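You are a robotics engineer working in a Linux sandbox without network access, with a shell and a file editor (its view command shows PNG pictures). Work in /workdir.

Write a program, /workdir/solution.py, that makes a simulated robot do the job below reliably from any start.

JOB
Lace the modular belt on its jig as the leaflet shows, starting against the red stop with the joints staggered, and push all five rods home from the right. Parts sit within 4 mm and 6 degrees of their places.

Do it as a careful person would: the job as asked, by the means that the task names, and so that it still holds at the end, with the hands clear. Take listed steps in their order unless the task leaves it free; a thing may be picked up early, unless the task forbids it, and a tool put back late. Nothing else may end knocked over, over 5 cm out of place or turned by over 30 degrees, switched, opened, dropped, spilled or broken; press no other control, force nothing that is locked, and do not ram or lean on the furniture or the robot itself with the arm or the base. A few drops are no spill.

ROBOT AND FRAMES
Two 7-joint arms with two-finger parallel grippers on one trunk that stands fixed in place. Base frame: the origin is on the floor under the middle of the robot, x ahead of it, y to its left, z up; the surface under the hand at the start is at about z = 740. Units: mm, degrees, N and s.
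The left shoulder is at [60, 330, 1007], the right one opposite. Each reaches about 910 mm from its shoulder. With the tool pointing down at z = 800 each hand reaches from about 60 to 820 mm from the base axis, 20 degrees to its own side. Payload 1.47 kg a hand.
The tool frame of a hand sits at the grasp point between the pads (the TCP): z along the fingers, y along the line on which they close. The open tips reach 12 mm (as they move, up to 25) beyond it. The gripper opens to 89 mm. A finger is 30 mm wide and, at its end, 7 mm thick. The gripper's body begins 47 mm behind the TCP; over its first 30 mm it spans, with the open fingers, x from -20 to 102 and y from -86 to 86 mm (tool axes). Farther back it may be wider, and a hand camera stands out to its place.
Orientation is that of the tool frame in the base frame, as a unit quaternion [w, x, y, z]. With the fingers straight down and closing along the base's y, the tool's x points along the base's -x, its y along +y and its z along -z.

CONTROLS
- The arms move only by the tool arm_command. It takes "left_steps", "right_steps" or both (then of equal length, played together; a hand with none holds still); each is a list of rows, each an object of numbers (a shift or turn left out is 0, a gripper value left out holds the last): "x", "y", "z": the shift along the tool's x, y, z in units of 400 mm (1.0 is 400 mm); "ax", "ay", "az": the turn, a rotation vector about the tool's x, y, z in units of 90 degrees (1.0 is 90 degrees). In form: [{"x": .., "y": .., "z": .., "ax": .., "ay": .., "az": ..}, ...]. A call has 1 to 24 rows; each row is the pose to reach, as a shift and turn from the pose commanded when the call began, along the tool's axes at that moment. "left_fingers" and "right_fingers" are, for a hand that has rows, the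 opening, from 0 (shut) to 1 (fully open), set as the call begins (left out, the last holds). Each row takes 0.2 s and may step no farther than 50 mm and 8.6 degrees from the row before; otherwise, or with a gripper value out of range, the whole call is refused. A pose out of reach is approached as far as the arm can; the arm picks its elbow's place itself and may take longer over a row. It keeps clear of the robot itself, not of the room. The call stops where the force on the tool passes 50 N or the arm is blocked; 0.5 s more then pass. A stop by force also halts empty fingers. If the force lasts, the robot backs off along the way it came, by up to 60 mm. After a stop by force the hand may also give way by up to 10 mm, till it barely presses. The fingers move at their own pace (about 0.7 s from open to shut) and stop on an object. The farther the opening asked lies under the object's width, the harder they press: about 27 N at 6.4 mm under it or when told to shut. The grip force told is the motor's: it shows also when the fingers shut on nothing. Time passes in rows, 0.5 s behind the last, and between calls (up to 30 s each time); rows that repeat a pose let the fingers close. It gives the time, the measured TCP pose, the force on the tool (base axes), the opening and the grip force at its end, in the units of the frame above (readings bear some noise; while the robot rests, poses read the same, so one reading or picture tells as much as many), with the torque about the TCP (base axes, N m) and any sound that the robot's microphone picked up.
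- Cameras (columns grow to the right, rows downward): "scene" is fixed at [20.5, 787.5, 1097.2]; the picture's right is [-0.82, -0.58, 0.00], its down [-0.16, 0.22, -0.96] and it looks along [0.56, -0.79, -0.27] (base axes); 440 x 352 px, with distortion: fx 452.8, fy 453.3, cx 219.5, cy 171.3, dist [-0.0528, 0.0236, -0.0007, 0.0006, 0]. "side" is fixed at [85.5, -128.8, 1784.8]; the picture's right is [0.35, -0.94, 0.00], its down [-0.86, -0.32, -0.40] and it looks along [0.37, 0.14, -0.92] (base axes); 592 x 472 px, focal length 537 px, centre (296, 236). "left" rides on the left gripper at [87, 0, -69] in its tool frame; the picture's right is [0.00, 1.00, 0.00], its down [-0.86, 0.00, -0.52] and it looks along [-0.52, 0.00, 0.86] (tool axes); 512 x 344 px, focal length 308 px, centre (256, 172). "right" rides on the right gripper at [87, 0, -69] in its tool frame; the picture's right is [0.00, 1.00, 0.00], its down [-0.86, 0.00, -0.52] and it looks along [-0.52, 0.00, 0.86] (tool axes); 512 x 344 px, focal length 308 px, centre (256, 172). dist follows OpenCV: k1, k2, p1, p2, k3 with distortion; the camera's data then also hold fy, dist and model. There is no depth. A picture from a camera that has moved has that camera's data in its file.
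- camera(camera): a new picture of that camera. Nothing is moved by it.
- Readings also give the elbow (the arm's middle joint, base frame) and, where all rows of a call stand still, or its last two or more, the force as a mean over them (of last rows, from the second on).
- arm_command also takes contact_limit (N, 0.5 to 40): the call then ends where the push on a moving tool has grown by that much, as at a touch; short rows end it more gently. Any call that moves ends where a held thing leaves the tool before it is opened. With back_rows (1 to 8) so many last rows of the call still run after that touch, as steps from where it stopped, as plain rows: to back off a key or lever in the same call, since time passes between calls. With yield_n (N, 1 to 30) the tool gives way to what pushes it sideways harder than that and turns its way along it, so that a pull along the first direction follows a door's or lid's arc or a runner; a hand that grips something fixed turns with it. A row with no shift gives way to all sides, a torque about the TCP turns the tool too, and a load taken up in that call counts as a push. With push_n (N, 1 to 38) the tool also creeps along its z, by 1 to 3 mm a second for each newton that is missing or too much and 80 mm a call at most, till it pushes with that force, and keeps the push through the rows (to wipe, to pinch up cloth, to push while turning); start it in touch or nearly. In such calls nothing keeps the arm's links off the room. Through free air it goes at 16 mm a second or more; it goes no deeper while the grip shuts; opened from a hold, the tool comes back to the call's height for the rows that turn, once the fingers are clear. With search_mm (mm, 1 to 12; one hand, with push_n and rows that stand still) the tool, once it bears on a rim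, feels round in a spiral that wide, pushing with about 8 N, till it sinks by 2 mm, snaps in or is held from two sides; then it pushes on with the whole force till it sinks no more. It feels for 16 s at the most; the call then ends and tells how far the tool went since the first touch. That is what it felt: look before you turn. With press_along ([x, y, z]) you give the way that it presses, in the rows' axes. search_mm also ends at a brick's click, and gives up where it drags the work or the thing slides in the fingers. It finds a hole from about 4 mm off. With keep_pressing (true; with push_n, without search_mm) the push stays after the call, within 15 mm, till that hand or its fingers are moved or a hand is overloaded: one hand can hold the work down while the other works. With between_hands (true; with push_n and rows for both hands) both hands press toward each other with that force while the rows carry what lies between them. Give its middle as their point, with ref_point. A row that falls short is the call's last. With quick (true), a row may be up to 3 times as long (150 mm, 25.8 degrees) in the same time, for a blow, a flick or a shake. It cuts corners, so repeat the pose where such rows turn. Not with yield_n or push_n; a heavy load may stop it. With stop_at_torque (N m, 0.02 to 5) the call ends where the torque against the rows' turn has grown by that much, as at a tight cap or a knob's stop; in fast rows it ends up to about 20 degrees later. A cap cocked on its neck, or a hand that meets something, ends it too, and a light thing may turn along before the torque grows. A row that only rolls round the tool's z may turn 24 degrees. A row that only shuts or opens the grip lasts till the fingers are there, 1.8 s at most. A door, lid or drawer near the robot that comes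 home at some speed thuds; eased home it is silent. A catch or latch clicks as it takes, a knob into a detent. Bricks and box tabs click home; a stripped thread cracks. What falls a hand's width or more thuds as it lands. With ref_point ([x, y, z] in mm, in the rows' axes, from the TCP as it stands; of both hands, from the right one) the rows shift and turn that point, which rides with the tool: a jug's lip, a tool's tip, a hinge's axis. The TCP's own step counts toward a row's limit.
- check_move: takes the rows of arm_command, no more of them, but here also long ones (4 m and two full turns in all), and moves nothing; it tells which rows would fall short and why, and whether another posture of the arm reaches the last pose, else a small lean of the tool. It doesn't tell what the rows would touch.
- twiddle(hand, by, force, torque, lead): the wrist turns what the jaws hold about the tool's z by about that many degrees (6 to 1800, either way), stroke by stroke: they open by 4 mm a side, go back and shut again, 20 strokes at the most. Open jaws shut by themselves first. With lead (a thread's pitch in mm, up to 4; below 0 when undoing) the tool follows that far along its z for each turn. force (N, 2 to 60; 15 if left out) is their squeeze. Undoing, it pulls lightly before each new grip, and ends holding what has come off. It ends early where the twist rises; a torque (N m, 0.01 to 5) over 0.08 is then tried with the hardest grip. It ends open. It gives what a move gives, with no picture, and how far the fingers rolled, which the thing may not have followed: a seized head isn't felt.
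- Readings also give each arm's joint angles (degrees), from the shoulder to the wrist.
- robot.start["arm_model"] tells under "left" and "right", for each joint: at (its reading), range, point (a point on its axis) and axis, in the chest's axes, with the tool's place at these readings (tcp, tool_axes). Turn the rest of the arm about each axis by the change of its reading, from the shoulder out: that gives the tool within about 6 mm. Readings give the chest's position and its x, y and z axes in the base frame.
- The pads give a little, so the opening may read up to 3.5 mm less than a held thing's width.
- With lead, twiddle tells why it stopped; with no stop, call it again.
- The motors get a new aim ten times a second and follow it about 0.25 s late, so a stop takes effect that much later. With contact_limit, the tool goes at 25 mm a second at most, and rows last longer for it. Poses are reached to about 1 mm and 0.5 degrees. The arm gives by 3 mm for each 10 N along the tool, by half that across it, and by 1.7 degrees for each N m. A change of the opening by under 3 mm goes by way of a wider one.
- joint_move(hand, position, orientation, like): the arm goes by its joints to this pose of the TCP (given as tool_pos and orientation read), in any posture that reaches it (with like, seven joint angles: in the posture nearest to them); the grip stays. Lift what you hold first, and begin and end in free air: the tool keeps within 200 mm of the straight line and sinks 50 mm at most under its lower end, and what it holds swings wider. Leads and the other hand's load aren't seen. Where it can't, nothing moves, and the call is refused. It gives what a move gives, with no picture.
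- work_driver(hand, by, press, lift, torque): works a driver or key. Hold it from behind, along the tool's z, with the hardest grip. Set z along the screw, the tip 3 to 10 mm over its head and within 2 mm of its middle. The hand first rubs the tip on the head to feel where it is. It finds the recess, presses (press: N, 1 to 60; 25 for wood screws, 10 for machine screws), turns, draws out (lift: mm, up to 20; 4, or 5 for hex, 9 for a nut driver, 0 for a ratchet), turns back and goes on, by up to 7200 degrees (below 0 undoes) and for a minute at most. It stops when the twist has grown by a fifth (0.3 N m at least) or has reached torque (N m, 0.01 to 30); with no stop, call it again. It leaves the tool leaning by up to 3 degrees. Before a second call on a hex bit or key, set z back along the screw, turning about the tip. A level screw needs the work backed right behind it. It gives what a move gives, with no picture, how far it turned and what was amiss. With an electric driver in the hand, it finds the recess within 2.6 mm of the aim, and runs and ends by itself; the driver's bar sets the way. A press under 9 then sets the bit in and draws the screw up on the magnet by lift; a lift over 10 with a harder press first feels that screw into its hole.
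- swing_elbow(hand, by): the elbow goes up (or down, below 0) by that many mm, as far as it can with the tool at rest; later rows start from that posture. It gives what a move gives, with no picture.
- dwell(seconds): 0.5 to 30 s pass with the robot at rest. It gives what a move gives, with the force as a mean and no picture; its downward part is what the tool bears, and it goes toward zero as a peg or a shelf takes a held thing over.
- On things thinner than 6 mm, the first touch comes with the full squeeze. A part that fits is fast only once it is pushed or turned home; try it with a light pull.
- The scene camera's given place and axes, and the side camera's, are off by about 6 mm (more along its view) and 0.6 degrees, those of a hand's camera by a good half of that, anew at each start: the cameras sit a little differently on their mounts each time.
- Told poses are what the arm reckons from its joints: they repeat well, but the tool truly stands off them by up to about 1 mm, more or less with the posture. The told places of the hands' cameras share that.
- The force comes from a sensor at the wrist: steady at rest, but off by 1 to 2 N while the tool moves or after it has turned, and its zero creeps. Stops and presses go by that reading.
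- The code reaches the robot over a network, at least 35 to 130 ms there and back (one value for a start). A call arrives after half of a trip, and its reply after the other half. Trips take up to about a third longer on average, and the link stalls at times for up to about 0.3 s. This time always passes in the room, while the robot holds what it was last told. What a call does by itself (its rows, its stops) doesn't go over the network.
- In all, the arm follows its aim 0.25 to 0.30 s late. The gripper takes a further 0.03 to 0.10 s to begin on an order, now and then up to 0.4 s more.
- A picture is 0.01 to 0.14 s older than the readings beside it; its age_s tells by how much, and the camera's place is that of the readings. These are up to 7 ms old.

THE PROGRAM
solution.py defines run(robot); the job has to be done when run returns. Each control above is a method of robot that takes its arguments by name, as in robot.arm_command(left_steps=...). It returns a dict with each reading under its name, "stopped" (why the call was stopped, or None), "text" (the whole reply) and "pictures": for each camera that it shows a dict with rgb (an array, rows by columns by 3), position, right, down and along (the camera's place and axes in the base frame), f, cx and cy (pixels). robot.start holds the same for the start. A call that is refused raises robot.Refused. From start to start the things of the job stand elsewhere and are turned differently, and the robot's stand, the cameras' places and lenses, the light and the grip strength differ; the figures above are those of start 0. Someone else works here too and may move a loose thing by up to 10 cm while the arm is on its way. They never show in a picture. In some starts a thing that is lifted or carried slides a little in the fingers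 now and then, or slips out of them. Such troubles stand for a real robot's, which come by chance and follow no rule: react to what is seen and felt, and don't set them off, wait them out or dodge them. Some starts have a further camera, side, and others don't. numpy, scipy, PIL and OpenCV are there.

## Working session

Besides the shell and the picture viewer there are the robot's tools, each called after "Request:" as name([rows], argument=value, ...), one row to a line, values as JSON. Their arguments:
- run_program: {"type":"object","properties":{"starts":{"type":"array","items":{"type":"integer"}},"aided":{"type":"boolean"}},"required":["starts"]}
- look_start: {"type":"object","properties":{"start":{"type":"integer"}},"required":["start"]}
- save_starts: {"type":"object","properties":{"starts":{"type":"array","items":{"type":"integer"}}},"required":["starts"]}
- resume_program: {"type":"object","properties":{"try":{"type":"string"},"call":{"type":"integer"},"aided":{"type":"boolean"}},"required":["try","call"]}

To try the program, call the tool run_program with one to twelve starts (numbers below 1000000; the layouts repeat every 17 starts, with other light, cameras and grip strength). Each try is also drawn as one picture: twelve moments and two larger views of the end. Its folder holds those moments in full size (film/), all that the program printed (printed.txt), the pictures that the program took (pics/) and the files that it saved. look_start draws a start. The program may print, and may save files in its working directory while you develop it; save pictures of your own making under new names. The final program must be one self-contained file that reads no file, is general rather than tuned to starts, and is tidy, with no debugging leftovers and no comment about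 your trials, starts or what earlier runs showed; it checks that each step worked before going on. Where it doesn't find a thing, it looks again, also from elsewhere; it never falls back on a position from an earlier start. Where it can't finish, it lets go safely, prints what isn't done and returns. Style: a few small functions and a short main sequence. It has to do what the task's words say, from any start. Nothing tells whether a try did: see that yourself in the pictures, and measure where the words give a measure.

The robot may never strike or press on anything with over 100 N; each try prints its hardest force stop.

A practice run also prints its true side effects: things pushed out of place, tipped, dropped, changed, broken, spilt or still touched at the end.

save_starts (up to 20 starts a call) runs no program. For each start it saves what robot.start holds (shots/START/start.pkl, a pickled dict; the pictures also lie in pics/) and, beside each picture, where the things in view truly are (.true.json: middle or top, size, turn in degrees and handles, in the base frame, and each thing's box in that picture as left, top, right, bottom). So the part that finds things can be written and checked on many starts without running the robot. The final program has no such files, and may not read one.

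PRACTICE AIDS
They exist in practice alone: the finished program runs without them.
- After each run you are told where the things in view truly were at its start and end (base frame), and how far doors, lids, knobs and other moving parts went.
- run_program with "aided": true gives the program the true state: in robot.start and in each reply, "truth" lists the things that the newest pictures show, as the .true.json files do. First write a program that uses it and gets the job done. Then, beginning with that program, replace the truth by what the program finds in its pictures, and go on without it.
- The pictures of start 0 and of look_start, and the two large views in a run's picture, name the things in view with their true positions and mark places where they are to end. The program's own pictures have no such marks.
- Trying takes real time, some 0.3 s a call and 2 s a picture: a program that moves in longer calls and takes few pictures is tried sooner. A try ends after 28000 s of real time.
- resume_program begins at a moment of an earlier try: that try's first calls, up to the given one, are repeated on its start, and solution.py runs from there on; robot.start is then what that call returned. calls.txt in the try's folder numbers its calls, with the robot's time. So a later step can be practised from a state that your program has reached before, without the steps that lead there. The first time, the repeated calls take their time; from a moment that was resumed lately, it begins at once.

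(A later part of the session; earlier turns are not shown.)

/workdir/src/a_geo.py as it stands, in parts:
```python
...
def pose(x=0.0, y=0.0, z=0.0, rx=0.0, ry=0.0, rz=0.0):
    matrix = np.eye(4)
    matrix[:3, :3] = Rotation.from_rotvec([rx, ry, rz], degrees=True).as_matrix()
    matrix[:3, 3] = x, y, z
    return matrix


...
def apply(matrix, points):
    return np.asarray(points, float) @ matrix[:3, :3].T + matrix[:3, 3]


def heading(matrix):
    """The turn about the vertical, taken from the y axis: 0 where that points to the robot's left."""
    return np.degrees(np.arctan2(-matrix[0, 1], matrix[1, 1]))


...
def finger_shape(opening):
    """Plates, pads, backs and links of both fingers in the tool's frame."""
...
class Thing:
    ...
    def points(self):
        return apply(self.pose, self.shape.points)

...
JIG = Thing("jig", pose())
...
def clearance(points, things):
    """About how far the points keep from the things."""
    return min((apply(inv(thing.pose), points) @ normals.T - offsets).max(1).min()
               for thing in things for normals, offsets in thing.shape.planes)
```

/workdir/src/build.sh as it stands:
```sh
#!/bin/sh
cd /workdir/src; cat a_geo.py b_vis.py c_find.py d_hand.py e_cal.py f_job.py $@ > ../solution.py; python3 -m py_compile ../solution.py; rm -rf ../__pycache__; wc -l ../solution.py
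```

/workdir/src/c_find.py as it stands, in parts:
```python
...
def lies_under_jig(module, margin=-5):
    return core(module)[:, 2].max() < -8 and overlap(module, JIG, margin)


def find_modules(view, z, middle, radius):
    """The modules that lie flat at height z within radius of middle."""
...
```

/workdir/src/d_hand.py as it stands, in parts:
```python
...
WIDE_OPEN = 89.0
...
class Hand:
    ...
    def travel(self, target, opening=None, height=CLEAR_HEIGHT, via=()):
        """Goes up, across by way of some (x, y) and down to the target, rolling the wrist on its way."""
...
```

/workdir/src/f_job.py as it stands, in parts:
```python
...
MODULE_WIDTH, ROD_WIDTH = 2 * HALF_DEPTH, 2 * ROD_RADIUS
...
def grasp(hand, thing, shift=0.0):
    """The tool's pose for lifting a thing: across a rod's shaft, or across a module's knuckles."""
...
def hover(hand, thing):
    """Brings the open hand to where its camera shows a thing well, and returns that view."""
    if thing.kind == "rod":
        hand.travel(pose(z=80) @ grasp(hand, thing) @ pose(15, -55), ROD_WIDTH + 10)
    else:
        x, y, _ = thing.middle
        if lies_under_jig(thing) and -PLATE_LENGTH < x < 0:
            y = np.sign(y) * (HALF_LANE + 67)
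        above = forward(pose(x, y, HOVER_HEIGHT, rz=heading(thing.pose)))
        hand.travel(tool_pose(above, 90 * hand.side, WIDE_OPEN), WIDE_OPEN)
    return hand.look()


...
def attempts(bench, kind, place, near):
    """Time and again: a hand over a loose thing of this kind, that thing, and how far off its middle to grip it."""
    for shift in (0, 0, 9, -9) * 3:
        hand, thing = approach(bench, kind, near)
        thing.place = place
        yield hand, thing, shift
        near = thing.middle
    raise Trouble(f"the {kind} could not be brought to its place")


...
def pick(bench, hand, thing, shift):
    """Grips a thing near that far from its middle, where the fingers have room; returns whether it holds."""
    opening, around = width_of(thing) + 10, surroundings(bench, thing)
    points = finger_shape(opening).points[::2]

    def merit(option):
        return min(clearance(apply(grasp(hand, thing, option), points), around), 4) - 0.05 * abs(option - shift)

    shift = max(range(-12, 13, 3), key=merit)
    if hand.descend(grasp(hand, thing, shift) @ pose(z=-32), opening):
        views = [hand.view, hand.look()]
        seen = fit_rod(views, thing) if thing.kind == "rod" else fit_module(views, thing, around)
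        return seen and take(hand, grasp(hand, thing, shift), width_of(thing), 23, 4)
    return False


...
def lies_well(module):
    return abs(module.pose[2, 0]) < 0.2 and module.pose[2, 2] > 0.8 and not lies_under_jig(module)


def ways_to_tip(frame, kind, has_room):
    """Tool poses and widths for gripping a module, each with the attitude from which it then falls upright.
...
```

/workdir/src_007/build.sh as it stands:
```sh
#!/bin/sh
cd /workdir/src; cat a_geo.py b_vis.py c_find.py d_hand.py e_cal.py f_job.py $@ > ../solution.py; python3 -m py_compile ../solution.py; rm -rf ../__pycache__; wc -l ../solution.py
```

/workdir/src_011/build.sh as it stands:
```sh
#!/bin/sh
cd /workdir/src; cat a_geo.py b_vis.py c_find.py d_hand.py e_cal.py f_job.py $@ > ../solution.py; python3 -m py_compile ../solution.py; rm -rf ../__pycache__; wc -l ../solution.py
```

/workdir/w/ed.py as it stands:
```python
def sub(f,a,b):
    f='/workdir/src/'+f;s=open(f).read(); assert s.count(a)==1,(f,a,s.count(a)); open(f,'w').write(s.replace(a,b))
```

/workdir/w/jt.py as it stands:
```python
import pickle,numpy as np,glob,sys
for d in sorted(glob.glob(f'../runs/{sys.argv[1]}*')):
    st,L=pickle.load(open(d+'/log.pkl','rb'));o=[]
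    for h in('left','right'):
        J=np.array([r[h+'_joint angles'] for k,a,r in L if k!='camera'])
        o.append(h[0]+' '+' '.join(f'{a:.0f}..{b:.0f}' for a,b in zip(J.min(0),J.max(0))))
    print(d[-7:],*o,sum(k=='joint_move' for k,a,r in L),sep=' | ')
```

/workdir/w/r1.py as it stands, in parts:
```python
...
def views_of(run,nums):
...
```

View /workdir/w/m.png

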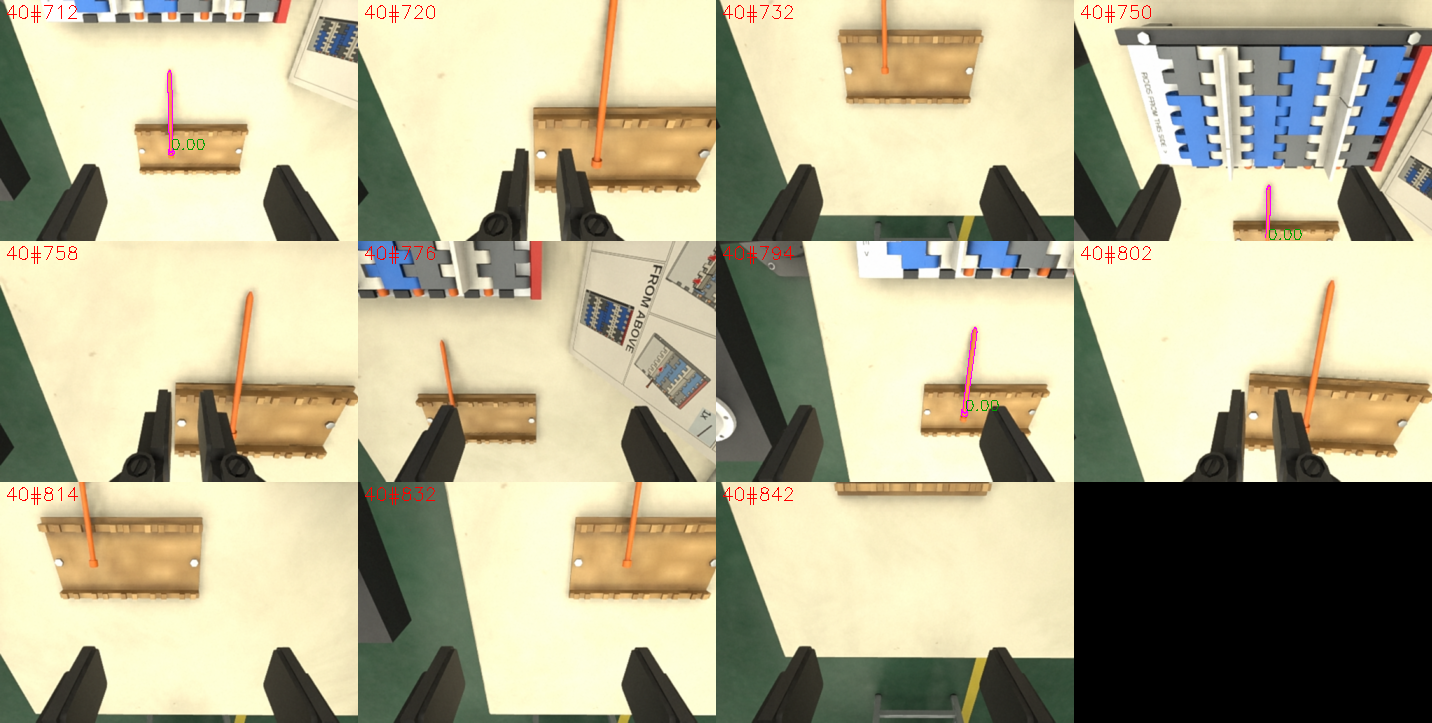

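```bash
cd /workdir/w; python3 - <<'E'
from ed import sub
sub('f_job.py','''        hand.travel(pose(z=80) @ grasp(hand, thing) @ pose(15, -55), ROD_WIDTH + 10)
''','''        hand.travel(pose(z=80) @ grasp(hand, thing) @ pose(35, -55), WIDE_OPEN)
''')
sub('f_job.py','''    """Time and again: a hand over a loose thing of this kind, that thing, and how far off its middle to grip it."""
    for shift in (0, 0, 9, -9) * 3:''','''    """Time and again: a hand over a loose thing of this kind, that thing, and how far off its middle to grip it."""
    for shift in (0, 0, -30, 18) * 3:''')
sub('f_job.py','''    shift = max(range(-12, 13, 3), key=merit)''','''    shift = max(range(-30, 19, 3) if thing.kind == "rod" else range(-12, 13, 3), key=merit)''')
E
cd ../src; ./build.sh dev.py drop.py; awk 'length>120' a_geo.py b_vis.py c_find.py d_hand.py e_cal.py f_job.py; cd ../w; python3 - <<'E'
from r1 import *
for v in views_of('011_start49',[21,520]):
    for m in find_modules(v,-30,(-80,120),130):
        print(m.kind,m.pose[:3,3],lies_under_jig(m),lies_well(m))
        if lies_under_jig(m):
            for fr in (m.pose,m.pose@pose(rz=180)):
                for tool,w,att in ways_to_tip(fr,m.kind,False):
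                    print('   ',tool[:3,3],round(heading(tool)),w,clearance(apply(tool, finger_shape(w + 6).points[::4]), [JIG]))
E
```

```text
1326 ../solution.py
long belt [-72.34  71.98 -30.19] True False
    [-87.73 120.65   0.61] -17 11.2 1.1101130102699504
    [-94.77  97.7    0.61] -17 11.2 -4.857544154156059
    [-101.82   74.76    0.61] -17 11.2 -4.94211762575199
    [-108.87   51.82    0.61] -17 11.2 -4.489886989730051
    [-63.28 126.32  -3.47] 73 37.4 11.714758015310608
    [-56.95  23.32   0.61] 163 11.2 -4.489886989730051
    [-49.9   46.26   0.61] 163 11.2 -4.489886989730051
    [-42.86  69.2    0.61] 163 11.2 -4.510113010269949
    [-35.81  92.14   0.61] 163 11.2 -5.710113010269951
    [-81.4   17.64  -3.47] -107 37.4 -4.638438931166324
long belt [-172.9   139.87  -30.16] False True
long flight [ -5.86 188.1  -29.86] False True
short belt [-183.48  232.39  -30.24] False True
long belt [-73.05  71.94 -30.14] True False
    [-88.27 120.66   0.66] -17 11.2 1.1654551760631495
    [-95.4   97.74   0.66] -17 11.2 -4.834236642771899
    [-102.52   74.82    0.66] -17 11.2 -4.946779478481957
    [-109.64   51.9     0.66] -17 11.2 -4.434544823936852
    [-63.81 126.25  -3.42] 73 37.4 11.50844720876917
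    [-57.82  23.23   0.66] 163 11.2 -4.434544823936852
    [-50.7   46.14   0.66] 163 11.2 -4.434544823936852
    [-43.57  69.06   0.66] 163 11.2 -4.565455176063148
    [-36.45  91.98   0.66] 163 11.2 -5.765455176063149
    [-82.28  17.63  -3.42] -107 37.4 -4.693781096959527
```

Request:
run_program(starts=[49,41,44,11,40,42,48,0,50,51], aided=true)

```text
start 49: the program ran to its end; ended at 1228 s after 640 calls; force stops 1, the hardest at 50 N; side effects: none; picture: runs/014_start49/film.png
truly, at the start (base frame, mm): long belt module middle [706.0, 288.0, 747.0], turned -58.0 degrees; short belt module middle [397.0, -366.0, 747.0], turned -59.0 degrees; short flight module middle [389.0, 310.0, 760.0], turned -72.0 degrees; long flight module middle [631.0, 168.0, 760.0], turned -91.0 degrees; long belt module middle [548.0, 116.0, 747.0], turned -101.0 degrees; short belt module middle [387.0, -268.0, 747.0], turned -100.0 degrees; short belt module middle [428.0, -173.0, 747.0], turned -70.0 degrees; long belt module middle [470.0, 304.0, 747.0], turned -86.0 degrees; long flight module middle [555.0, 300.0, 760.0], turned -92.0 degrees; short flight module middle [354.0, 234.0, 760.0], turned -72.0 degrees; short belt module middle [454.0, 211.0, 747.0], turned -86.0 degrees; long belt module middle [465.0, 119.0, 747.0], turned -92.0 degrees; hinge rod middle [466.0, -321.0, 757.0], turned 180.0 degrees; hinge rod middle [506.0, -321.0, 757.0], turned 180.0 degrees; hinge rod middle [546.0, -321.0, 757.0], turned 180.0 degrees; hinge rod middle [586.0, -321.0, 757.0], turned 180.0 degrees
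truly, at the end (base frame, mm): long belt module middle [421.0, -43.0, 777.0], turned -90.0 degrees; short belt module middle [421.0, 29.0, 777.0], turned -90.0 degrees; short flight module middle [459.0, -67.0, 789.0], turned -90.0 degrees; long flight module middle [573.0, -43.0, 790.0], turned -90.0 degrees; long belt module middle [610.0, 5.0, 777.0], turned -90.0 degrees; short belt module middle [497.0, 29.0, 777.0], turned -90.0 degrees; short belt module middle [535.0, -67.0, 777.0], turned -90.0 degrees; long belt module middle [497.0, -43.0, 777.0], turned -90.0 degrees; long flight module middle [459.0, 5.0, 790.0], turned -90.0 degrees; short flight module middle [572.0, 29.0, 790.0], turned 90.0 degrees; short belt module middle [610.0, -67.0, 777.0], turned 90.0 degrees; long belt module middle [535.0, 5.0, 777.0], turned -90.0 degrees; hinge rod middle [478.0, -23.0, 777.0], turned 180.0 degrees; hinge rod middle [516.0, -23.0, 777.0], turned 0.0 degrees; hinge rod middle [554.0, -23.0, 777.0], turned -180.0 degrees; hinge rod middle [591.0, -23.0, 777.0], turned -180.0 degrees

start 41: the program ran to its end; ended at 767 s after 421 calls; force stops 0; side effects: none; picture: runs/014_start41/film.png
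truly, at the start (base frame, mm): long belt module middle [666.0, 248.0, 747.0], turned -99.0 degrees; short belt module middle [394.0, -385.0, 747.0], turned -100.0 degrees; short flight module middle [455.0, 224.0, 760.0], turned -85.0 degrees; long flight module middle [648.0, 117.0, 760.0], turned -52.0 degrees; long belt module middle [544.0, 161.0, 747.0], turned -91.0 degrees; short belt module middle [370.0, -284.0, 747.0], turned -81.0 degrees; short belt module middle [491.0, -191.0, 747.0], turned -115.0 degrees; long belt module middle [461.0, 322.0, 747.0], turned -81.0 degrees; long flight module middle [547.0, 284.0, 760.0], turned -85.0 degrees; short flight module middle [360.0, 240.0, 760.0], turned -108.0 degrees; short belt module middle [370.0, 131.0, 747.0], turned -76.0 degrees; long belt module middle [458.0, 110.0, 747.0], turned -103.0 degrees; hinge rod middle [466.0, -321.0, 757.0], turned 180.0 degrees; hinge rod middle [506.0, -321.0, 757.0], turned 180.0 degrees; hinge rod middle [546.0, -321.0, 757.0], turned 180.0 degrees; hinge rod middle [586.0, -321.0, 757.0], turned 180.0 degrees
truly, at the end (base frame, mm): long belt module middle [497.0, -43.0, 777.0], turned -89.0 degrees; short belt module middle [394.0, -385.0, 747.0], turned -100.0 degrees; short flight module middle [572.0, 29.0, 790.0], turned -90.0 degrees; long flight module middle [573.0, -43.0, 790.0], turned -90.0 degrees; long belt module middle [535.0, 5.0, 777.0], turned -90.0 degrees; short belt module middle [497.0, 29.0, 777.0], turned -90.0 degrees; short belt module middle [535.0, -67.0, 777.0], turned -90.0 degrees; long belt module middle [461.0, 322.0, 747.0], turned -81.0 degrees; long flight module middle [547.0, 284.0, 760.0], turned -85.0 degrees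; short flight module middle [360.0, 240.0, 760.0], turned -108.0 degrees; short belt module middle [610.0, -67.0, 777.0], turned 90.0 degrees; long belt module middle [610.0, 5.0, 777.0], turned -90.0 degrees; hinge rod middle [466.0, -321.0, 757.0], turned 180.0 degrees; hinge rod middle [519.0, -136.0, 774.0], turned 169.0 degrees; hinge rod middle [554.0, -23.0, 777.0], turned -179.0 degrees; hinge rod middle [591.0, -24.0, 777.0], turned -180.0 degrees
Not done: the rod does not go home; 8 of 12 modules are laid, 2 of 5 rods are home.

start 44: the program ran to its end; ended at 1337 s after 581 calls; force stops 0; side effects: none; picture: runs/014_start44/film.png
truly, at the start (base frame, mm): long belt module middle [659.0, 280.0, 747.0], turned -83.0 degrees; short belt module middle [382.0, -379.0, 747.0], turned -97.0 degrees; short flight module middle [377.0, 333.0, 760.0], turned -73.0 degrees; long flight module middle [634.0, 151.0, 760.0], turned -96.0 degrees; long belt module middle [544.0, 145.0, 747.0], turned -83.0 degrees; short belt module middle [478.0, -180.0, 747.0], turned -78.0 degrees; short belt module middle [393.0, -218.0, 747.0], turned -91.0 degrees; long belt module middle [461.0, 330.0, 747.0], turned -98.0 degrees; long flight module middle [547.0, 290.0, 760.0], turned -88.0 degrees; short flight module middle [356.0, 248.0, 760.0], turned -63.0 degrees; short belt module middle [361.0, 152.0, 747.0], turned -91.0 degrees; long belt module middle [457.0, 138.0, 747.0], turned -91.0 degrees; hinge rod middle [466.0, -321.0, 757.0], turned 180.0 degrees; hinge rod middle [506.0, -321.0, 757.0], turned 180.0 degrees; hinge rod middle [546.0, -321.0, 757.0], turned 180.0 degrees; hinge rod middle [586.0, -321.0, 757.0],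 turned 180.0 degrees
truly, at the end (base frame, mm): long belt module middle [659.0, 280.0, 747.0], turned -83.0 degrees; short belt module middle [382.0, -379.0, 747.0], turned -97.0 degrees; short flight module middle [572.0, 29.0, 790.0], turned -90.0 degrees; long flight module middle [573.0, -43.0, 790.0], turned -90.0 degrees; long belt module middle [610.0, 5.0, 777.0], turned -90.0 degrees; short belt module middle [535.0, -67.0, 777.0], turned -90.0 degrees; short belt module middle [497.0, 29.0, 777.0], turned -90.0 degrees; long belt module middle [497.0, -43.0, 777.0], turned -89.0 degrees; long flight module middle [459.0, 5.0, 790.0], turned -90.0 degrees; short flight module middle [487.0, 94.0, 764.0], turned 103.0 degrees; short belt module middle [610.0, -67.0, 777.0], turned -90.0 degrees; long belt module middle [535.0, 5.0, 777.0], turned -90.0 degrees; hinge rod middle [466.0, -321.0, 757.0], turned 180.0 degrees; hinge rod middle [516.0, -23.0, 777.0], turned 0.0 degrees; hinge rod middle [554.0, -23.0, 777.0], turned -180.0 degrees; hinge rod middle [591.0, -23.0, 777.0], turned -180.0 degrees
Not done: the short flight could not be brought to its place; 9 of 12 modules are laid, 3 of 5 rods are home.

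start 11: the program ran to its end; ended at 956 s after 553 calls; force stops 0; side effects: none; picture: runs/014_start11/film.png
truly, at the start (base frame, mm): long belt module middle [664.0, 313.0, 747.0], turned -105.0 degrees; short belt module middle [385.0, -406.0, 747.0], turned -104.0 degrees; short flight module middle [359.0, 294.0, 760.0], turned -53.0 degrees; long flight module middle [642.0, 157.0, 760.0], turned -91.0 degrees; long belt module middle [562.0, 166.0, 747.0], turned -98.0 degrees; short belt module middle [359.0, -305.0, 747.0], turned -109.0 degrees; short belt module middle [366.0, -188.0, 747.0], turned -76.0 degrees; long belt module middle [464.0, 310.0, 747.0], turned -94.0 degrees; long flight module middle [546.0, 335.0, 760.0], turned -93.0 degrees; short flight module middle [367.0, 214.0, 760.0], turned -96.0 degrees; short belt module middle [359.0, 125.0, 747.0], turned -65.0 degrees; long belt module middle [455.0, 127.0, 747.0], turned -97.0 degrees; hinge rod middle [466.0, -321.0, 757.0], turned 180.0 degrees; hinge rod middle [506.0, -321.0, 757.0], turned 180.0 degrees; hinge rod middle [546.0, -321.0, 757.0], turned 180.0 degrees; hinge rod middle [586.0, -321.0, 757.0], turned 180.0 degrees
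truly, at the end (base frame, mm): long belt module middle [422.0, -43.0, 777.0], turned -89.0 degrees; short belt module middle [497.0, 29.0, 777.0], turned -90.0 degrees; short flight module middle [460.0, -67.0, 790.0], turned -90.0 degrees; long flight module middle [573.0, -43.0, 790.0], turned -90.0 degrees; long belt module middle [535.0, 5.0, 777.0], turned -90.0 degrees; short belt module middle [422.0, 29.0, 777.0], turned -90.0 degrees; short belt module middle [535.0, -67.0, 777.0], turned -90.0 degrees; long belt module middle [498.0, -43.0, 777.0], turned -90.0 degrees; long flight module middle [460.0, 5.0, 790.0], turned -90.0 degrees; short flight module middle [573.0, 29.0, 790.0], turned -90.0 degrees; short belt module middle [610.0, -67.0, 777.0], turned -90.0 degrees; long belt module middle [610.0, 5.0, 777.0], turned -90.0 degrees; hinge rod middle [479.0, -23.0, 777.0], turned -180.0 degrees; hinge rod middle [516.0, -23.0, 777.0], turned -180.0 degrees; hinge rod middle [554.0, -23.0, 777.0], turned 0.0 degrees; hinge rod middle [591.0, -23.0, 777.0], turned -180.0 degrees

start 40: the program ran to its end; ended at 962 s after 537 calls; force stops 0; side effects: none; picture: runs/014_start40/film.png
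truly, at the start (base frame, mm): long belt module middle [640.0, 332.0, 747.0], turned -108.0 degrees; short belt module middle [387.0, -371.0, 747.0], turned -83.0 degrees; short flight module middle [356.0, 308.0, 760.0], turned -109.0 degrees; long flight module middle [640.0, 172.0, 760.0], turned -86.0 degrees; long belt module middle [548.0, 119.0, 747.0], turned -84.0 degrees; short belt module middle [481.0, -144.0, 747.0], turned -57.0 degrees; short belt module middle [357.0, -211.0, 747.0], turned -93.0 degrees; long belt module middle [464.0, 278.0, 747.0], turned -88.0 degrees; long flight module middle [547.0, 289.0, 760.0], turned -101.0 degrees; short flight module middle [361.0, 224.0, 760.0], turned -86.0 degrees; short belt module middle [366.0, 139.0, 747.0], turned -82.0 degrees; long belt module middle [468.0, 137.0, 747.0], turned -83.0 degrees; hinge rod middle [466.0, -321.0, 757.0], turned 180.0 degrees; hinge rod middle [506.0, -321.0, 757.0], turned 180.0 degrees; hinge rod middle [546.0, -321.0, 757.0], turned 180.0 degrees; hinge rod middle [586.0, -321.0, 757.0], turned 180.0 degrees
truly, at the end (base frame, mm): long belt module middle [421.0, -43.0, 777.0], turned -90.0 degrees; short belt module middle [421.0, 29.0, 777.0], turned -90.0 degrees; short flight module middle [459.0, -67.0, 790.0], turned -90.0 degrees; long flight module middle [573.0, -43.0, 790.0], turned -90.0 degrees; long belt module middle [610.0, 5.0, 777.0], turned -90.0 degrees; short belt module middle [535.0, -67.0, 777.0], turned -90.0 degrees; short belt module middle [497.0, 29.0, 777.0], turned -90.0 degrees; long belt module middle [498.0, -43.0, 777.0], turned -90.0 degrees; long flight module middle [459.0, 5.0, 789.0], turned -90.0 degrees; short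 flight module middle [573.0, 29.0, 790.0], turned -90.0 degrees; short belt module middle [610.0, -67.0, 777.0], turned -90.0 degrees; long belt module middle [535.0, 5.0, 777.0], turned -90.0 degrees; hinge rod middle [479.0, -23.0, 777.0], turned 180.0 degrees; hinge rod middle [517.0, -23.0, 777.0], turned 180.0 degrees; hinge rod middle [554.0, -23.0, 777.0], turned 0.0 degrees; hinge rod middle [592.0, -23.0, 777.0], turned 180.0 degrees

start 42: the program ran to its end; ended at 914 s after 536 calls; force stops 0; side effects: none; picture: runs/014_start42/film.png
truly, at the start (base frame, mm): long belt module middle [630.0, 325.0, 747.0], turned -109.0 degrees; short belt module middle [411.0, -414.0, 747.0], turned -78.0 degrees; short flight module middle [357.0, 328.0, 760.0], turned -63.0 degrees; long flight module middle [619.0, 168.0, 760.0], turned -90.0 degrees; long belt module middle [546.0, 117.0, 747.0], turned -83.0 degrees; short belt module middle [390.0, -305.0, 747.0], turned -88.0 degrees; short belt module middle [395.0, -220.0, 747.0], turned -113.0 degrees; long belt module middle [470.0, 287.0, 747.0], turned -89.0 degrees; long flight module middle [541.0, 283.0, 760.0], turned -93.0 degrees; short flight module middle [352.0, 224.0, 760.0], turned -94.0 degrees; short belt module middle [369.0, 118.0, 747.0], turned -103.0 degrees; long belt module middle [456.0, 148.0, 747.0], turned -86.0 degrees; hinge rod middle [466.0, -321.0, 757.0], turned 180.0 degrees; hinge rod middle [506.0, -321.0, 757.0], turned 180.0 degrees; hinge rod middle [546.0, -321.0, 757.0], turned 180.0 degrees; hinge rod middle [586.0, -321.0, 757.0], turned 180.0 degrees
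truly, at the end (base frame, mm): long belt module middle [421.0, -43.0, 777.0], turned -90.0 degrees; short belt module middle [421.0, 29.0, 777.0], turned -90.0 degrees; short flight module middle [459.0, -67.0, 789.0], turned -90.0 degrees; long flight module middle [573.0, -43.0, 790.0], turned -90.0 degrees; long belt module middle [610.0, 5.0, 777.0], turned -90.0 degrees; short belt module middle [497.0, 29.0, 777.0], turned -90.0 degrees; short belt module middle [535.0, -67.0, 777.0], turned -90.0 degrees; long belt module middle [497.0, -43.0, 777.0], turned -90.0 degrees; long flight module middle [459.0, 5.0, 790.0], turned -90.0 degrees; short flight module middle [573.0, 29.0, 790.0], turned -90.0 degrees; short belt module middle [610.0, -67.0, 777.0], turned -90.0 degrees; long belt module middle [535.0, 5.0, 777.0], turned -90.0 degrees; hinge rod middle [478.0, -23.0, 777.0], turned 180.0 degrees; hinge rod middle [516.0, -23.0, 777.0], turned 180.0 degrees; hinge rod middle [554.0, -23.0, 777.0], turned -180.0 degrees; hinge rod middle [592.0, -23.0, 777.0], turned 180.0 degrees

start 48: the program ran to its end; ended at 1176 s after 571 calls; force stops 0; side effects: none; picture: runs/014_start48/film.png
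truly, at the start (base frame, mm): long belt module middle [645.0, 248.0, 747.0], turned -103.0 degrees; short belt module middle [401.0, -387.0, 747.0], turned -76.0 degrees; short flight module middle [354.0, 294.0, 760.0], turned -82.0 degrees; long flight module middle [673.0, 93.0, 760.0], turned -72.0 degrees; long belt module middle [566.0, 97.0, 747.0], turned -84.0 degrees; short belt module middle [361.0, -303.0, 747.0], turned -77.0 degrees; short belt module middle [497.0, -182.0, 747.0], turned -57.0 degrees; long belt module middle [458.0, 316.0, 747.0], turned -101.0 degrees; long flight module middle [553.0, 325.0, 760.0], turned -82.0 degrees; short flight module middle [344.0, 200.0, 760.0], turned -88.0 degrees; short belt module middle [362.0, 129.0, 747.0], turned -87.0 degrees; long belt module middle [465.0, 162.0, 747.0], turned -69.0 degrees; hinge rod middle [466.0, -321.0, 757.0], turned 180.0 degrees; hinge rod middle [506.0, -321.0, 757.0], turned 180.0 degrees; hinge rod middle [546.0, -321.0, 757.0], turned 180.0 degrees; hinge rod middle [586.0, -321.0, 757.0], turned 180.0 degrees
truly, at the end (base frame, mm): long belt module middle [496.0, -43.0, 777.0], turned -92.0 degrees; short belt module middle [401.0, -387.0, 747.0], turned -76.0 degrees; short flight module middle [354.0, 294.0, 760.0], turned -82.0 degrees; long flight module middle [673.0, 93.0, 760.0], turned -72.0 degrees; long belt module middle [610.0, 5.0, 777.0], turned -90.0 degrees; short belt module middle [497.0, 29.0, 777.0], turned -90.0 degrees; short belt module middle [610.0, -67.0, 777.0], turned -90.0 degrees; long belt module middle [458.0, 316.0, 747.0], turned -101.0 degrees; long flight module middle [573.0, -43.0, 790.0], turned 90.0 degrees; short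 flight module middle [573.0, 29.0, 790.0], turned -90.0 degrees; short belt module middle [535.0, -67.0, 777.0], turned -90.0 degrees; long belt module middle [535.0, 5.0, 777.0], turned -90.0 degrees; hinge rod middle [466.0, -320.0, 757.0], turned 0.0 degrees; hinge rod middle [554.0, -23.0, 777.0], turned -180.0 degrees; hinge rod middle [473.0, -306.0, 760.0], turned -179.0 degrees; hinge rod middle [591.0, -24.0, 777.0], turned -180.0 degrees
Not done: the rod could not be brought to its place; 8 of 12 modules are laid, 2 of 5 rods are home.

start 0: the program ran to its end; ended at 458 s after 258 calls; force stops 0; side effects: none; picture: runs/014_start0/film.png
truly, at the start (base frame, mm): long belt module middle [655.0, 327.0, 747.0], turned -52.0 degrees; short belt module middle [416.0, -411.0, 747.0], turned -97.0 degrees; short flight module middle [378.0, 293.0, 760.0], turned -79.0 degrees; long flight module middle [694.0, 129.0, 760.0], turned -75.0 degrees; long belt module middle [580.0, 159.0, 747.0], turned -118.0 degrees; short belt module middle [497.0, -157.0, 747.0], turned -92.0 degrees; short belt module middle [370.0, -209.0, 747.0], turned -80.0 degrees; long belt module middle [465.0, 286.0, 747.0], turned -84.0 degrees; long flight module middle [545.0, 312.0, 760.0], turned -84.0 degrees; short flight module middle [365.0, 200.0, 760.0], turned -82.0 degrees; short belt module middle [382.0, 128.0, 747.0], turned -95.0 degrees; long belt module middle [477.0, 156.0, 747.0], turned -104.0 degrees; hinge rod middle [466.0, -321.0, 757.0], turned 180.0 degrees; hinge rod middle [506.0, -321.0, 757.0], turned 180.0 degrees; hinge rod middle [546.0, -321.0, 757.0], turned 180.0 degrees; hinge rod middle [586.0, -321.0, 757.0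], turned 180.0 degrees
truly, at the end (base frame, mm): long belt module middle [655.0, 327.0, 747.0], turned -52.0 degrees; short belt module middle [416.0, -411.0, 747.0], turned -97.0 degrees; short flight module middle [378.0, 293.0, 760.0], turned -79.0 degrees; long flight module middle [573.0, -43.0, 790.0], turned -90.0 degrees; long belt module middle [610.0, 5.0, 777.0], turned -90.0 degrees; short belt module middle [497.0, -157.0, 747.0], turned -92.0 degrees; short belt module middle [370.0, -209.0, 747.0], turned -80.0 degrees; long belt module middle [465.0, 286.0, 747.0], turned -84.0 degrees; long flight module middle [545.0, 312.0, 760.0], turned -84.0 degrees; short flight module middle [573.0, 29.0, 790.0], turned -90.0 degrees; short belt module middle [610.0, -67.0, 777.0], turned -90.0 degrees; long belt module middle [477.0, 156.0, 747.0], turned -104.0 degrees; hinge rod middle [466.0, -321.0, 757.0], turned 180.0 degrees; hinge rod middle [506.0, -321.0, 757.0], turned 180.0 degrees; hinge rod middle [544.0, -322.0, 757.0], turned 180.0 degrees; hinge rod middle [559.0, -280.0, 757.0], turned 169.0 degrees
Not done: the rod could not be brought to its place; 4 of 12 modules are laid, 0 of 5 rods are home.

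start 50: the program ran to its end; ended at 1021 s after 550 calls; force stops 0; side effects: none; picture: runs/014_start50/film.png
truly, at the start (base frame, mm): long belt module middle [645.0, 312.0, 747.0], turned -100.0 degrees; short belt module middle [396.0, -347.0, 747.0], turned -81.0 degrees; short flight module middle [386.0, 332.0, 760.0], turned -116.0 degrees; long flight module middle [639.0, 162.0, 760.0], turned -120.0 degrees; long belt module middle [538.0, 143.0, 747.0], turned -85.0 degrees; short belt module middle [490.0, -160.0, 747.0], turned -94.0 degrees; short belt module middle [405.0, -154.0, 747.0], turned -55.0 degrees; long belt module middle [466.0, 283.0, 747.0], turned -92.0 degrees; long flight module middle [556.0, 305.0, 760.0], turned -76.0 degrees; short flight module middle [382.0, 247.0, 760.0], turned -100.0 degrees; short belt module middle [377.0, 118.0, 747.0], turned -81.0 degrees; long belt module middle [450.0, 122.0, 747.0], turned -93.0 degrees; hinge rod middle [466.0, -321.0, 757.0], turned 180.0 degrees; hinge rod middle [506.0, -321.0, 757.0], turned 180.0 degrees; hinge rod middle [546.0, -321.0, 757.0], turned 180.0 degrees; hinge rod middle [586.0, -321.0, 757.0], turned 180.0 degrees
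truly, at the end (base frame, mm): long belt module middle [422.0, -43.0, 777.0], turned -89.0 degrees; short belt module middle [421.0, 29.0, 777.0], turned -90.0 degrees; short flight module middle [460.0, -67.0, 790.0], turned -90.0 degrees; long flight module middle [573.0, -43.0, 790.0], turned -90.0 degrees; long belt module middle [610.0, 5.0, 777.0], turned -90.0 degrees; short belt module middle [535.0, -67.0, 777.0], turned -90.0 degrees; short belt module middle [497.0, 29.0, 777.0], turned -90.0 degrees; long belt module middle [498.0, -43.0, 777.0], turned -90.0 degrees; long flight module middle [460.0, 5.0, 790.0], turned -90.0 degrees; short flight module middle [573.0, 29.0, 790.0], turned -90.0 degrees; short belt module middle [610.0, -67.0, 777.0], turned 90.0 degrees; long belt module middle [535.0, 5.0, 777.0], turned -90.0 degrees; hinge rod middle [479.0, -23.0, 777.0], turned -180.0 degrees; hinge rod middle [517.0, -23.0, 777.0], turned 0.0 degrees; hinge rod middle [554.0, -23.0, 777.0], turned -180.0 degrees; hinge rod middle [591.0, -23.0, 777.0], turned -180.0 degrees

start 51: the program ran to its end; ended at 382 s after 202 calls; force stops 0; side effects: none; picture: runs/014_start51/film.png
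truly, at the start (base frame, mm): long belt module middle [655.0, 327.0, 747.0], turned -52.0 degrees; short belt module middle [416.0, -411.0, 747.0], turned -97.0 degrees; short flight module middle [378.0, 293.0, 760.0], turned -79.0 degrees; long flight module middle [694.0, 129.0, 760.0], turned -75.0 degrees; long belt module middle [580.0, 159.0, 747.0], turned -118.0 degrees; short belt module middle [497.0, -157.0, 747.0], turned -92.0 degrees; short belt module middle [370.0, -209.0, 747.0], turned -80.0 degrees; long belt module middle [465.0, 286.0, 747.0], turned -84.0 degrees; long flight module middle [545.0, 312.0, 760.0], turned -84.0 degrees; short flight module middle [365.0, 200.0, 760.0], turned -82.0 degrees; short belt module middle [382.0, 128.0, 747.0], turned -95.0 degrees; long belt module middle [477.0, 156.0, 747.0], turned -104.0 degrees; hinge rod middle [466.0, -321.0, 757.0], turned 180.0 degrees; hinge rod middle [506.0, -321.0, 757.0], turned 180.0 degrees; hinge rod middle [546.0, -321.0, 757.0], turned 180.0 degrees; hinge rod middle [586.0, -321.0, 757.0], turned 180.0 degrees
truly, at the end (base frame, mm): long belt module middle [655.0, 327.0, 747.0], turned -52.0 degrees; short belt module middle [416.0, -411.0, 747.0], turned -97.0 degrees; short flight module middle [378.0, 293.0, 760.0], turned -79.0 degrees; long flight module middle [571.0, -43.0, 790.0], turned -88.0 degrees; long belt module middle [610.0, 5.0, 777.0], turned -90.0 degrees; short belt module middle [497.0, -157.0, 747.0], turned -92.0 degrees; short belt module middle [370.0, -209.0, 747.0], turned -80.0 degrees; long belt module middle [465.0, 286.0, 747.0], turned -84.0 degrees; long flight module middle [545.0, 312.0, 760.0], turned -84.0 degrees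; short flight module middle [566.0, 29.0, 790.0], turned -90.0 degrees; short belt module middle [610.0, -67.0, 777.0], turned -90.0 degrees; long belt module middle [477.0, 156.0, 747.0], turned -104.0 degrees; hinge rod middle [466.0, -321.0, 757.0], turned 180.0 degrees; hinge rod middle [506.0, -321.0, 757.0], turned 180.0 degrees; hinge rod middle [546.0, -321.0, 757.0], turned 180.0 degrees; hinge rod middle [610.0, -259.0, 755.0], turned -44.0 degrees
Not done: the rod does not go home; 4 of 12 modules are laid, 0 of 5 rods are home.
```

```bash
cd /workdir/w; ../src/build.sh; python3 seq.py 014 | grep -vE "^  [a-z]+: A[0-9]+#[0-9]+ seek[12]#[0-9]+ L[^ ]* nocarry (nothrea )?A1#[0-9t]+ ok" | cut -c1-420; python3 jt.py 014 | cut -c1-200
```

```text
1234 ../solution.py
== 014_start0 Not done: the rod could not be brought to its place; 4 of 12 modules are laid, 0 of 5 rods are home.
  r: A2#166 seek1#178 L[-78,-261,-12]t96 nocarry nothrea A1#180 nopick A2#189 nopick A1#196 nopick A1#203 nopick A1#210 nopick A1#217 nopick A1#224 nopick A1#231 nopick A1#238 nopick A1#245 nopick A1#252 nopick
== 014_start11 
  sb: A1#273 nopick A2#280 seek1#292 L[-194,29,8]t0 nocarry A1#295 ok
  r: A1#523 seek1#534 nocarry nothrea A1#536 ok
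== 014_start40 
  sb: A1#55 seek1#67 L[-219,116,-23]t0 nocarry A1#69 nopick A1#76 TIP A1#91 ok
  r: A1#505 seek1#517 nocarry nothrea A1#519 ok
== 014_start41 Not done: the rod does not go home; 8 of 12 modules are laid, 2 of 5 rods are home.
  sb: A1#54 seek1#66 L[-240,166,-22]t180 nocarry A1#68t180 TIP A1#81t179 TIP A1#96 ok
  r: A2#192 seek1#204 L[-53,-249,-13]t90 nocarry nothrea A1#206 nopick A1#213 ok
  r: A1#375 seek1#387 L[-131,-238,-15]t80 nocarry nothrea A1#389 nopick A1#396 nopick A1#403 nopush_
== 014_start42 
  lb: A2#17 !slip seek1#27 L[-97,138,-22]t0 nocarry A1#29 ok
  r: A1#223 seek1#235 L[-79,-267,-13]t96 nocarry nothrea A1#237 nopick A1#244 ok
  r: A1#503 seek2#517 nocarry nothrea A1#519 ok
== 014_start44 Not done: the short flight could not be brought to its place; 9 of 12 modules are laid, 3 of 5 rods are home.
  lb: A2#17 nopick A2#24 seek1#36 L[-77,178,-22]t0 nocarry A1#38 ok
  sf: A2#86 seek1#98 L[-151,114,-5]t90 nocarry A1#100t90 TIP A1#108t90 TIP A1#116t90 TIP A2#126 ok
  sf: A6#452t90 TIP A1#461t90 TIP A7#485t90 TIP A1#494t90 TIP A1#504t90 TIP A1#513t90 TIP A1#523t90 TIP A1#532t90 TIP A1#541t90 TIP A1#551t90 TIP A1#562t90 TIP A1#572t90 TIP
== 014_start48 Not done: the rod could not be brought to its place; 8 of 12 modules are laid, 2 of 5 rods are home.
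  lb: A2#16 TIP A1#32 ok
  lf: A1#134 seek1#146 L[-100,129,11]t29 nocarry A1#148t29 !slip seek8#172 L[-112,45,27]t8 nocarry A6#188t8 nopick A1#195t8 TIP A1#210 ok
  r: A1#359 seek9#387 L[-172,-301,-12]t90 L[-165,-286,-9]t90 nocarry nothrea A1#389 ok
  lb: A1#446 !slip seek1#457 L[7,270,-21]t0 nocarry A1#459 ok
  r: A2#490 nopick A1#497 nopick A1#502 nopick A1#509 nopick A1#516 nopick A1#523 nopick A1#530 nopick A1#537 nopick A1#544 nopick A1#551 nopick A1#558 nopick A1#565 nopick
== 014_start49 
  sb: A1#55 seek1#67 L[-169,199,-13]t23 nocarry A1#69t23 TIP A1#84 ok
  sf: A1#107 seek1#119 L[-69,164,-15]t129 nocarry A2#123t129 TIP A2#140t129 TIP A1#155 ok
  sb: A1#261 seek1#273 L[-164,-76,11]t11 nocarry A1#275t11 !HIT#281 seek1#286 L[-162,-75,11]t10 nocarry A1#288t10 ok
  r: A1#609 seek1#621 nocarry nothrea A1#623 ok
== 014_start50 
  sb: A1#38 seek1#50 L[-257,133,-22]t180 nocarry A1#52t180 TIP A1#65t180 TIP A1#80 ok
  lb: A1#291 seek1#303 L[-185,118,1]t30 nocarry A1#305t30 !slip seek1#314 L[-196,128,-1]t26 nocarry A1#316t26 ok
  r: A1#437 seek1#448 nocarry nothrea A1#450 ok
== 014_start51 Not done: the rod does not go home; 4 of 12 modules are laid, 0 of 5 rods are home.
  r: A2#149 seek4#167 L[-31,-238,-14]t80 nocarry nothrea A2#171 nopick A1#178 nopick A1#185 nopush_
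_start0 | l 10..76 -41..55 -54..7 67..158 -36..53 22..70 -127..34 | r -60..16 -21..38 -5..87 87..144 -38..8 36..80 -146..40 | 0
start11 | l -1..67 -34..48 -46..20 74..163 -27..17 21..67 -113..49 | r -4..76 -38..36 -47..20 93..163 -30..8 21..85 -139..51 | 0
start40 | l -1..81 -41..49 -55..16 73..164 -35..28 21..68 -147..111 | r -8..80 -39..33 -48..17 93..161 -30..10 21..86 -139..53 | 0
start41 | l 0..69 -35..49 -47..15 72..150 -28..85 24..67 -139..66 | r -0..66 -40..32 -56..14 93..161 -35..20 21..88 -138..46 | 0
start42 | l -1..79 -40..49 -54..12 73..164 -35..54 21..68 -112..52 | r -2..95 -48..33 -56..16 93..158 -40..10 22..96 -136..54 | 0
start44 | l -56..62 -30..48 -40..90 64..162 -49..11 21..78 -141..149 | r -67..40 -24..35 -28..90 88..156 -30..8 22..76 -148..46 | 0
start48 | l 0..69 -31..69 -42..18 23..161 -23..56 22..88 -150..126 | r -4..74 -42..35 -47..20 93..163 -30..15 21..89 -139..42 | 0
start49 | l -5..64 -32..49 -43..23 72..162 -24..85 11..67 -151..124 | r -2..104 -52..34 -69..19 93..157 -43..12 22..85 -132..53 | 0
start50 | l -19..78 -39..48 -53..46 72..158 -34..74 22..67 -133..109 | r -5..63 -37..33 -53..14 93..157 -32..17 22..85 -140..53 | 0
start51 | l 5..58 -31..53 -36..11 68..158 -19..17 22..72 -98..35 | r -0..77 -39..33 -47..17 93..148 -30..10 38..88 -139..35 | 0
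```

```bash
cd /workdir/runs; tr(){ awk -v a=$2 -v b=$3 '/^  #/{n=substr($1,2)+0} n>=a&&n<=b' $1/trace.txt | grep -v "found \[" | sed 's/stopped in row \([0-9]*\) ([a-z]* hand): the force on the tool changed.*/TOUCH \1/' | cut -c1-200; }; tr 014_start0 179 209; echo; tr 014_start41 403 418; echo; tr 014_start49 275 284
```

```text
  #179 approach 322.0 r [505.7, -249.8, 855.3] F [0.0, 0.0, 0.1] o 88.8
  #180 approach camera right
    rods ['rod [ -80.49 -331.7   -13.      0.      0.     -2.98] m0.00', 'rod [ -90.45 -369.95  -13.      0.      0.      0.1 ] m0.00', 'rod [-130.73 -369.92  -13.      0.      0.      0.06] m0.00', '
APPROACH right rod [ -80.49 -331.7   -13.      0.      0.     -2.98] m0.00
  #181 pick 324.7 r [560.5, -282.7, 854.9] F [0.0, -0.2, -0.1] o 16.0
  #182 pick 327.5 r [560.0, -283.3, 807.2] F [0.0, -0.2, 0.2] o 16.0
  #183 pick camera right
  #184 take 330.5 r [560.6, -282.8, 786.4] F [-0.1, -0.3, 0.5] o 16.0 TOUCH 9
  #185 take 331.7 r [560.4, -283.7, 807.3] F [0.0, 0.0, 0.1] o 16.0
PICK False rod [ -79.08 -328.14  -19.45    6.28   -0.06   -1.41] m0.88
  #186 approach 333.4 r [505.5, -246.0, 860.2] F [0.0, -0.2, -0.3] o 88.8
  #187 approach camera right
    rods ['rod [ -80.47 -331.41  -13.      0.      0.     -2.95] m0.00', 'rod [ -91.26 -369.43  -13.      0.      0.      0.06] m0.00', 'rod [-130.74 -369.84  -13.      0.      0.      0.08] m0.00', '
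  #188 approach 335.6 r [507.1, -244.9, 855.6] F [-0.2, 0.2, 0.0] o 88.8
  #189 approach camera right
    rods ['rod [ -80.56 -331.94  -13.      0.      0.     -2.9 ] m0.00', 'rod [ -91.32 -369.66  -13.      0.      0.      0.09] m0.00', 'rod [-130.87 -369.72  -13.      0.      0.      0.05] m0.00', '
APPROACH right rod [ -80.56 -331.94  -13.      0.      0.     -2.9 ] m0.00
  #190 pick 338.6 r [558.0, -313.2, 855.3] F [0.1, 0.2, -0.1] o 16.4
  #191 pick 341.4 r [558.4, -313.1, 808.1] F [0.0, 0.1, 0.1] o 16.4
  #192 pick camera right
  #193 take 344.4 r [558.9, -312.8, 786.7] F [0.2, -0.4, -0.1] o 16.4 TOUCH 8
  #194 take 345.7 r [558.5, -313.3, 808.1] F [0.3, 0.0, -0.1] o 16.4
PICK False rod [ -78.94 -328.31  -19.65    5.97   -0.02   -1.42] m0.91
  #195 approach 347.8 r [505.4, -245.8, 859.3] F [0.1, -0.4, 0.0] o 88.4
  #196 approach camera right
    rods ['rod [ -80.71 -331.66  -13.      0.      0.     -2.99] m0.00', 'rod [-130.98 -370.13  -13.      0.      0.      0.06] m0.00', 'rod [ -91.64 -370.3   -13.      0.      0.     -0.  ] m0.00', '
APPROACH right rod [ -80.71 -331.66  -13.      0.      0.     -2.99] m0.00
  #197 pick 350.7 r [560.8, -264.3, 859.6] F [0.1, 0.1, 0.0] o 16.0
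  #198 pick 353.8 r [560.8, -264.4, 807.2] F [0.1, -0.1, 0.0] o 16.0
  #199 pick camera right
  #200 take 356.8 r [561.5, -264.2, 785.9] F [-0.2, -0.3, -0.2] o 16.0 TOUCH 9
  #201 take 358.1 r [562.6, -264.4, 807.7] F [-0.2, 0.0, 0.0] o 16.0
PICK False rod [ -79.1  -327.89  -19.47    6.34   -0.07   -1.36] m0.91
  #202 approach 359.8 r [506.9, -245.2, 859.2] F [-0.4, -0.4, -0.2] o 88.8
  #203 approach camera right
    rods ['rod [ -80.3  -331.86  -13.      0.      0.     -2.81] m0.00', 'rod [ -91.99 -369.9   -13.      0.      0.      0.05] m0.00', 'rod [-130.67 -370.27  -13.      0.      0.      0.06] m0.00', '
APPROACH right rod [ -80.3  -331.86  -13.      0.      0.     -2.81] m0.00
  #204 pick 362.3 r [560.9, -282.8, 859.0] F [-0.2, -0.1, 0.0] o 15.6
  #205 pick 365.4 r [560.6, -282.5, 807.2] F [-0.1, 0.2, 0.1] o 15.6
  #206 pick camera right
  #207 take 368.5 r [561.3, -282.7, 784.8] F [0.1, -0.4, 0.1] o 15.6 TOUCH 9
  #208 take 369.8 r [561.2, -282.4, 806.7] F [-0.1, 0.1, -0.2] o 15.6
PICK False rod [ -78.98 -328.21  -19.52    6.16   -0.05   -1.42] m0.91
  #209 approach 371.4 r [506.4, -245.3, 859.8] F [0.1, -0.4, 0.0] o 88.8

  #403 approach camera right
    rods ['rod [-132.7  -301.49  -13.      0.      0.     -1.16] m0.00', 'rod [-169.55 -370.61  -13.      0.      0.      1.09] m0.00']
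APPROACH right rod [-132.7  -301.49  -13.      0.      0.     -1.16] m0.00
  #404 pick 735.9 r [507.1, -235.1, 848.0] F [-0.1, -0.1, -0.3] o 16.4
  #405 pick 738.5 r [507.1, -235.0, 808.3] F [-0.2, 0.2, 0.3] o 16.4
  #406 pick camera right
  #407 take 741.6 r [509.2, -236.1, 769.9] F [0.1, -0.2, -0.1] o 16.4
  #408 take 742.8 r [509.1, -236.0, 770.0] F [-0.2, -0.1, 0.4] o 5.6
PICK True rod [-136.05 -304.17   -3.79   -9.87    0.38   -4.49] m0.97
  #409 carry 744.2 r [509.2, -236.0, 814.8] F [-0.1, -0.2, 0.2] o 5.6
  #410 carry 746.0 r [517.6, -155.3, 810.6] F [0.2, 0.3, -0.1] o 5.6
CARRY True rod [-120.65 -221.78   21.87   -0.05   -0.37   -0.1 ] m0.97
  #411 see_in_hand camera right
    track jig [-0.27 -0.23  0.07  0.    0.    0.  ] m0.66 True
SEE_IN_HAND None rod [-120.08 -221.92   21.87   -0.07   -0.37   -0.23] m0.93
  #412 thread 749.0 r [516.9, -119.4, 796.9] F [-0.4, 0.1, -0.3] o 5.6
  #413 thread 750.2 r [516.9, -119.8, 797.0] F [0.1, -0.3, 0.0] o 18.0
THREAD True rod [-120.82 -186.37    8.02    0.1    -0.21   -0.23] m0.93
  #414 push_home 751.8 r [516.6, -239.4, 796.9] F [-0.1, -0.2, -0.1] o 18.0
  #415 push_home 753.2 r [516.6, -239.3, 796.8] F [0.2, 0.0, 0.1] o 0.0
  #416 push_home 758.4 r [517.3, -139.1, 797.9] F [-0.7, 0.8, 3.0] o 0.0 TOUCH 23
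  #417 push_home 760.1 r [518.2, -128.1, 800.5] F [0.5, 0.7, 2.2] o 0.0 TOUCH 5
  #418 push_home 762.5 r [519.7, -105.3, 803.9] F [-0.6, -1.3, 2.5] o 0.0 TOUCH 9

  #275 approach camera right
    tumbled ['short belt [-164.63  -76.21    2.44  -16.19    0.63 -168.52] m0.95']
APPROACH right short belt [-164.63  -76.21    2.44  -16.19    0.63 -168.52] m0.95
  #276 pick 587.1 r [483.4, -94.5, 877.5] F [0.3, 0.3, 0.0] o 62.0
  #277 pick 589.9 r [483.9, -95.0, 827.5] F [0.0, 0.0, 0.2] o 62.0
  #278 pick camera right
    fit_module True short belt [-164.84  -75.73    3.53  -16.37    1.48 -168.52] m0.96
  #279 take 592.4 r [477.5, -95.6, 797.6] F [-0.2, 0.3, 0.5] o 62.0
  #280 take 598.2 r [481.1, -94.9, 798.4] F [6.5, 1.8, -2.2] o 54.0
PICK True short belt [-164.84  -75.73    3.53  -16.37    1.48 -168.52] m0.96
  #281 carry 599.3 r [481.2, -94.8, 801.4] F [0.1, -0.3, 0.6] o 66.8 stops so far: 1, the hardest at 50 N stopped in row 3 (right hand): the force on the tool passed its limit at 50 N (the readings ar
  #282 carry 605.0 r [481.7, -94.7, 799.9] F [1.7, 0.8, -3.8] o 53.6 stops so far: 1, the hardest at 50 N
  #283 let_go 606.1 r [481.7, -94.6, 799.9] F [0.6, 0.4, 0.3] o 53.6 stops so far: 1, the hardest at 50 N TOUCH 2
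  #284 let_go 607.2 r [480.7, -95.2, 799.8] F [-0.1, 0.3, 0.0] o 61.2 stops so far: 1, the hardest at 50 N
```

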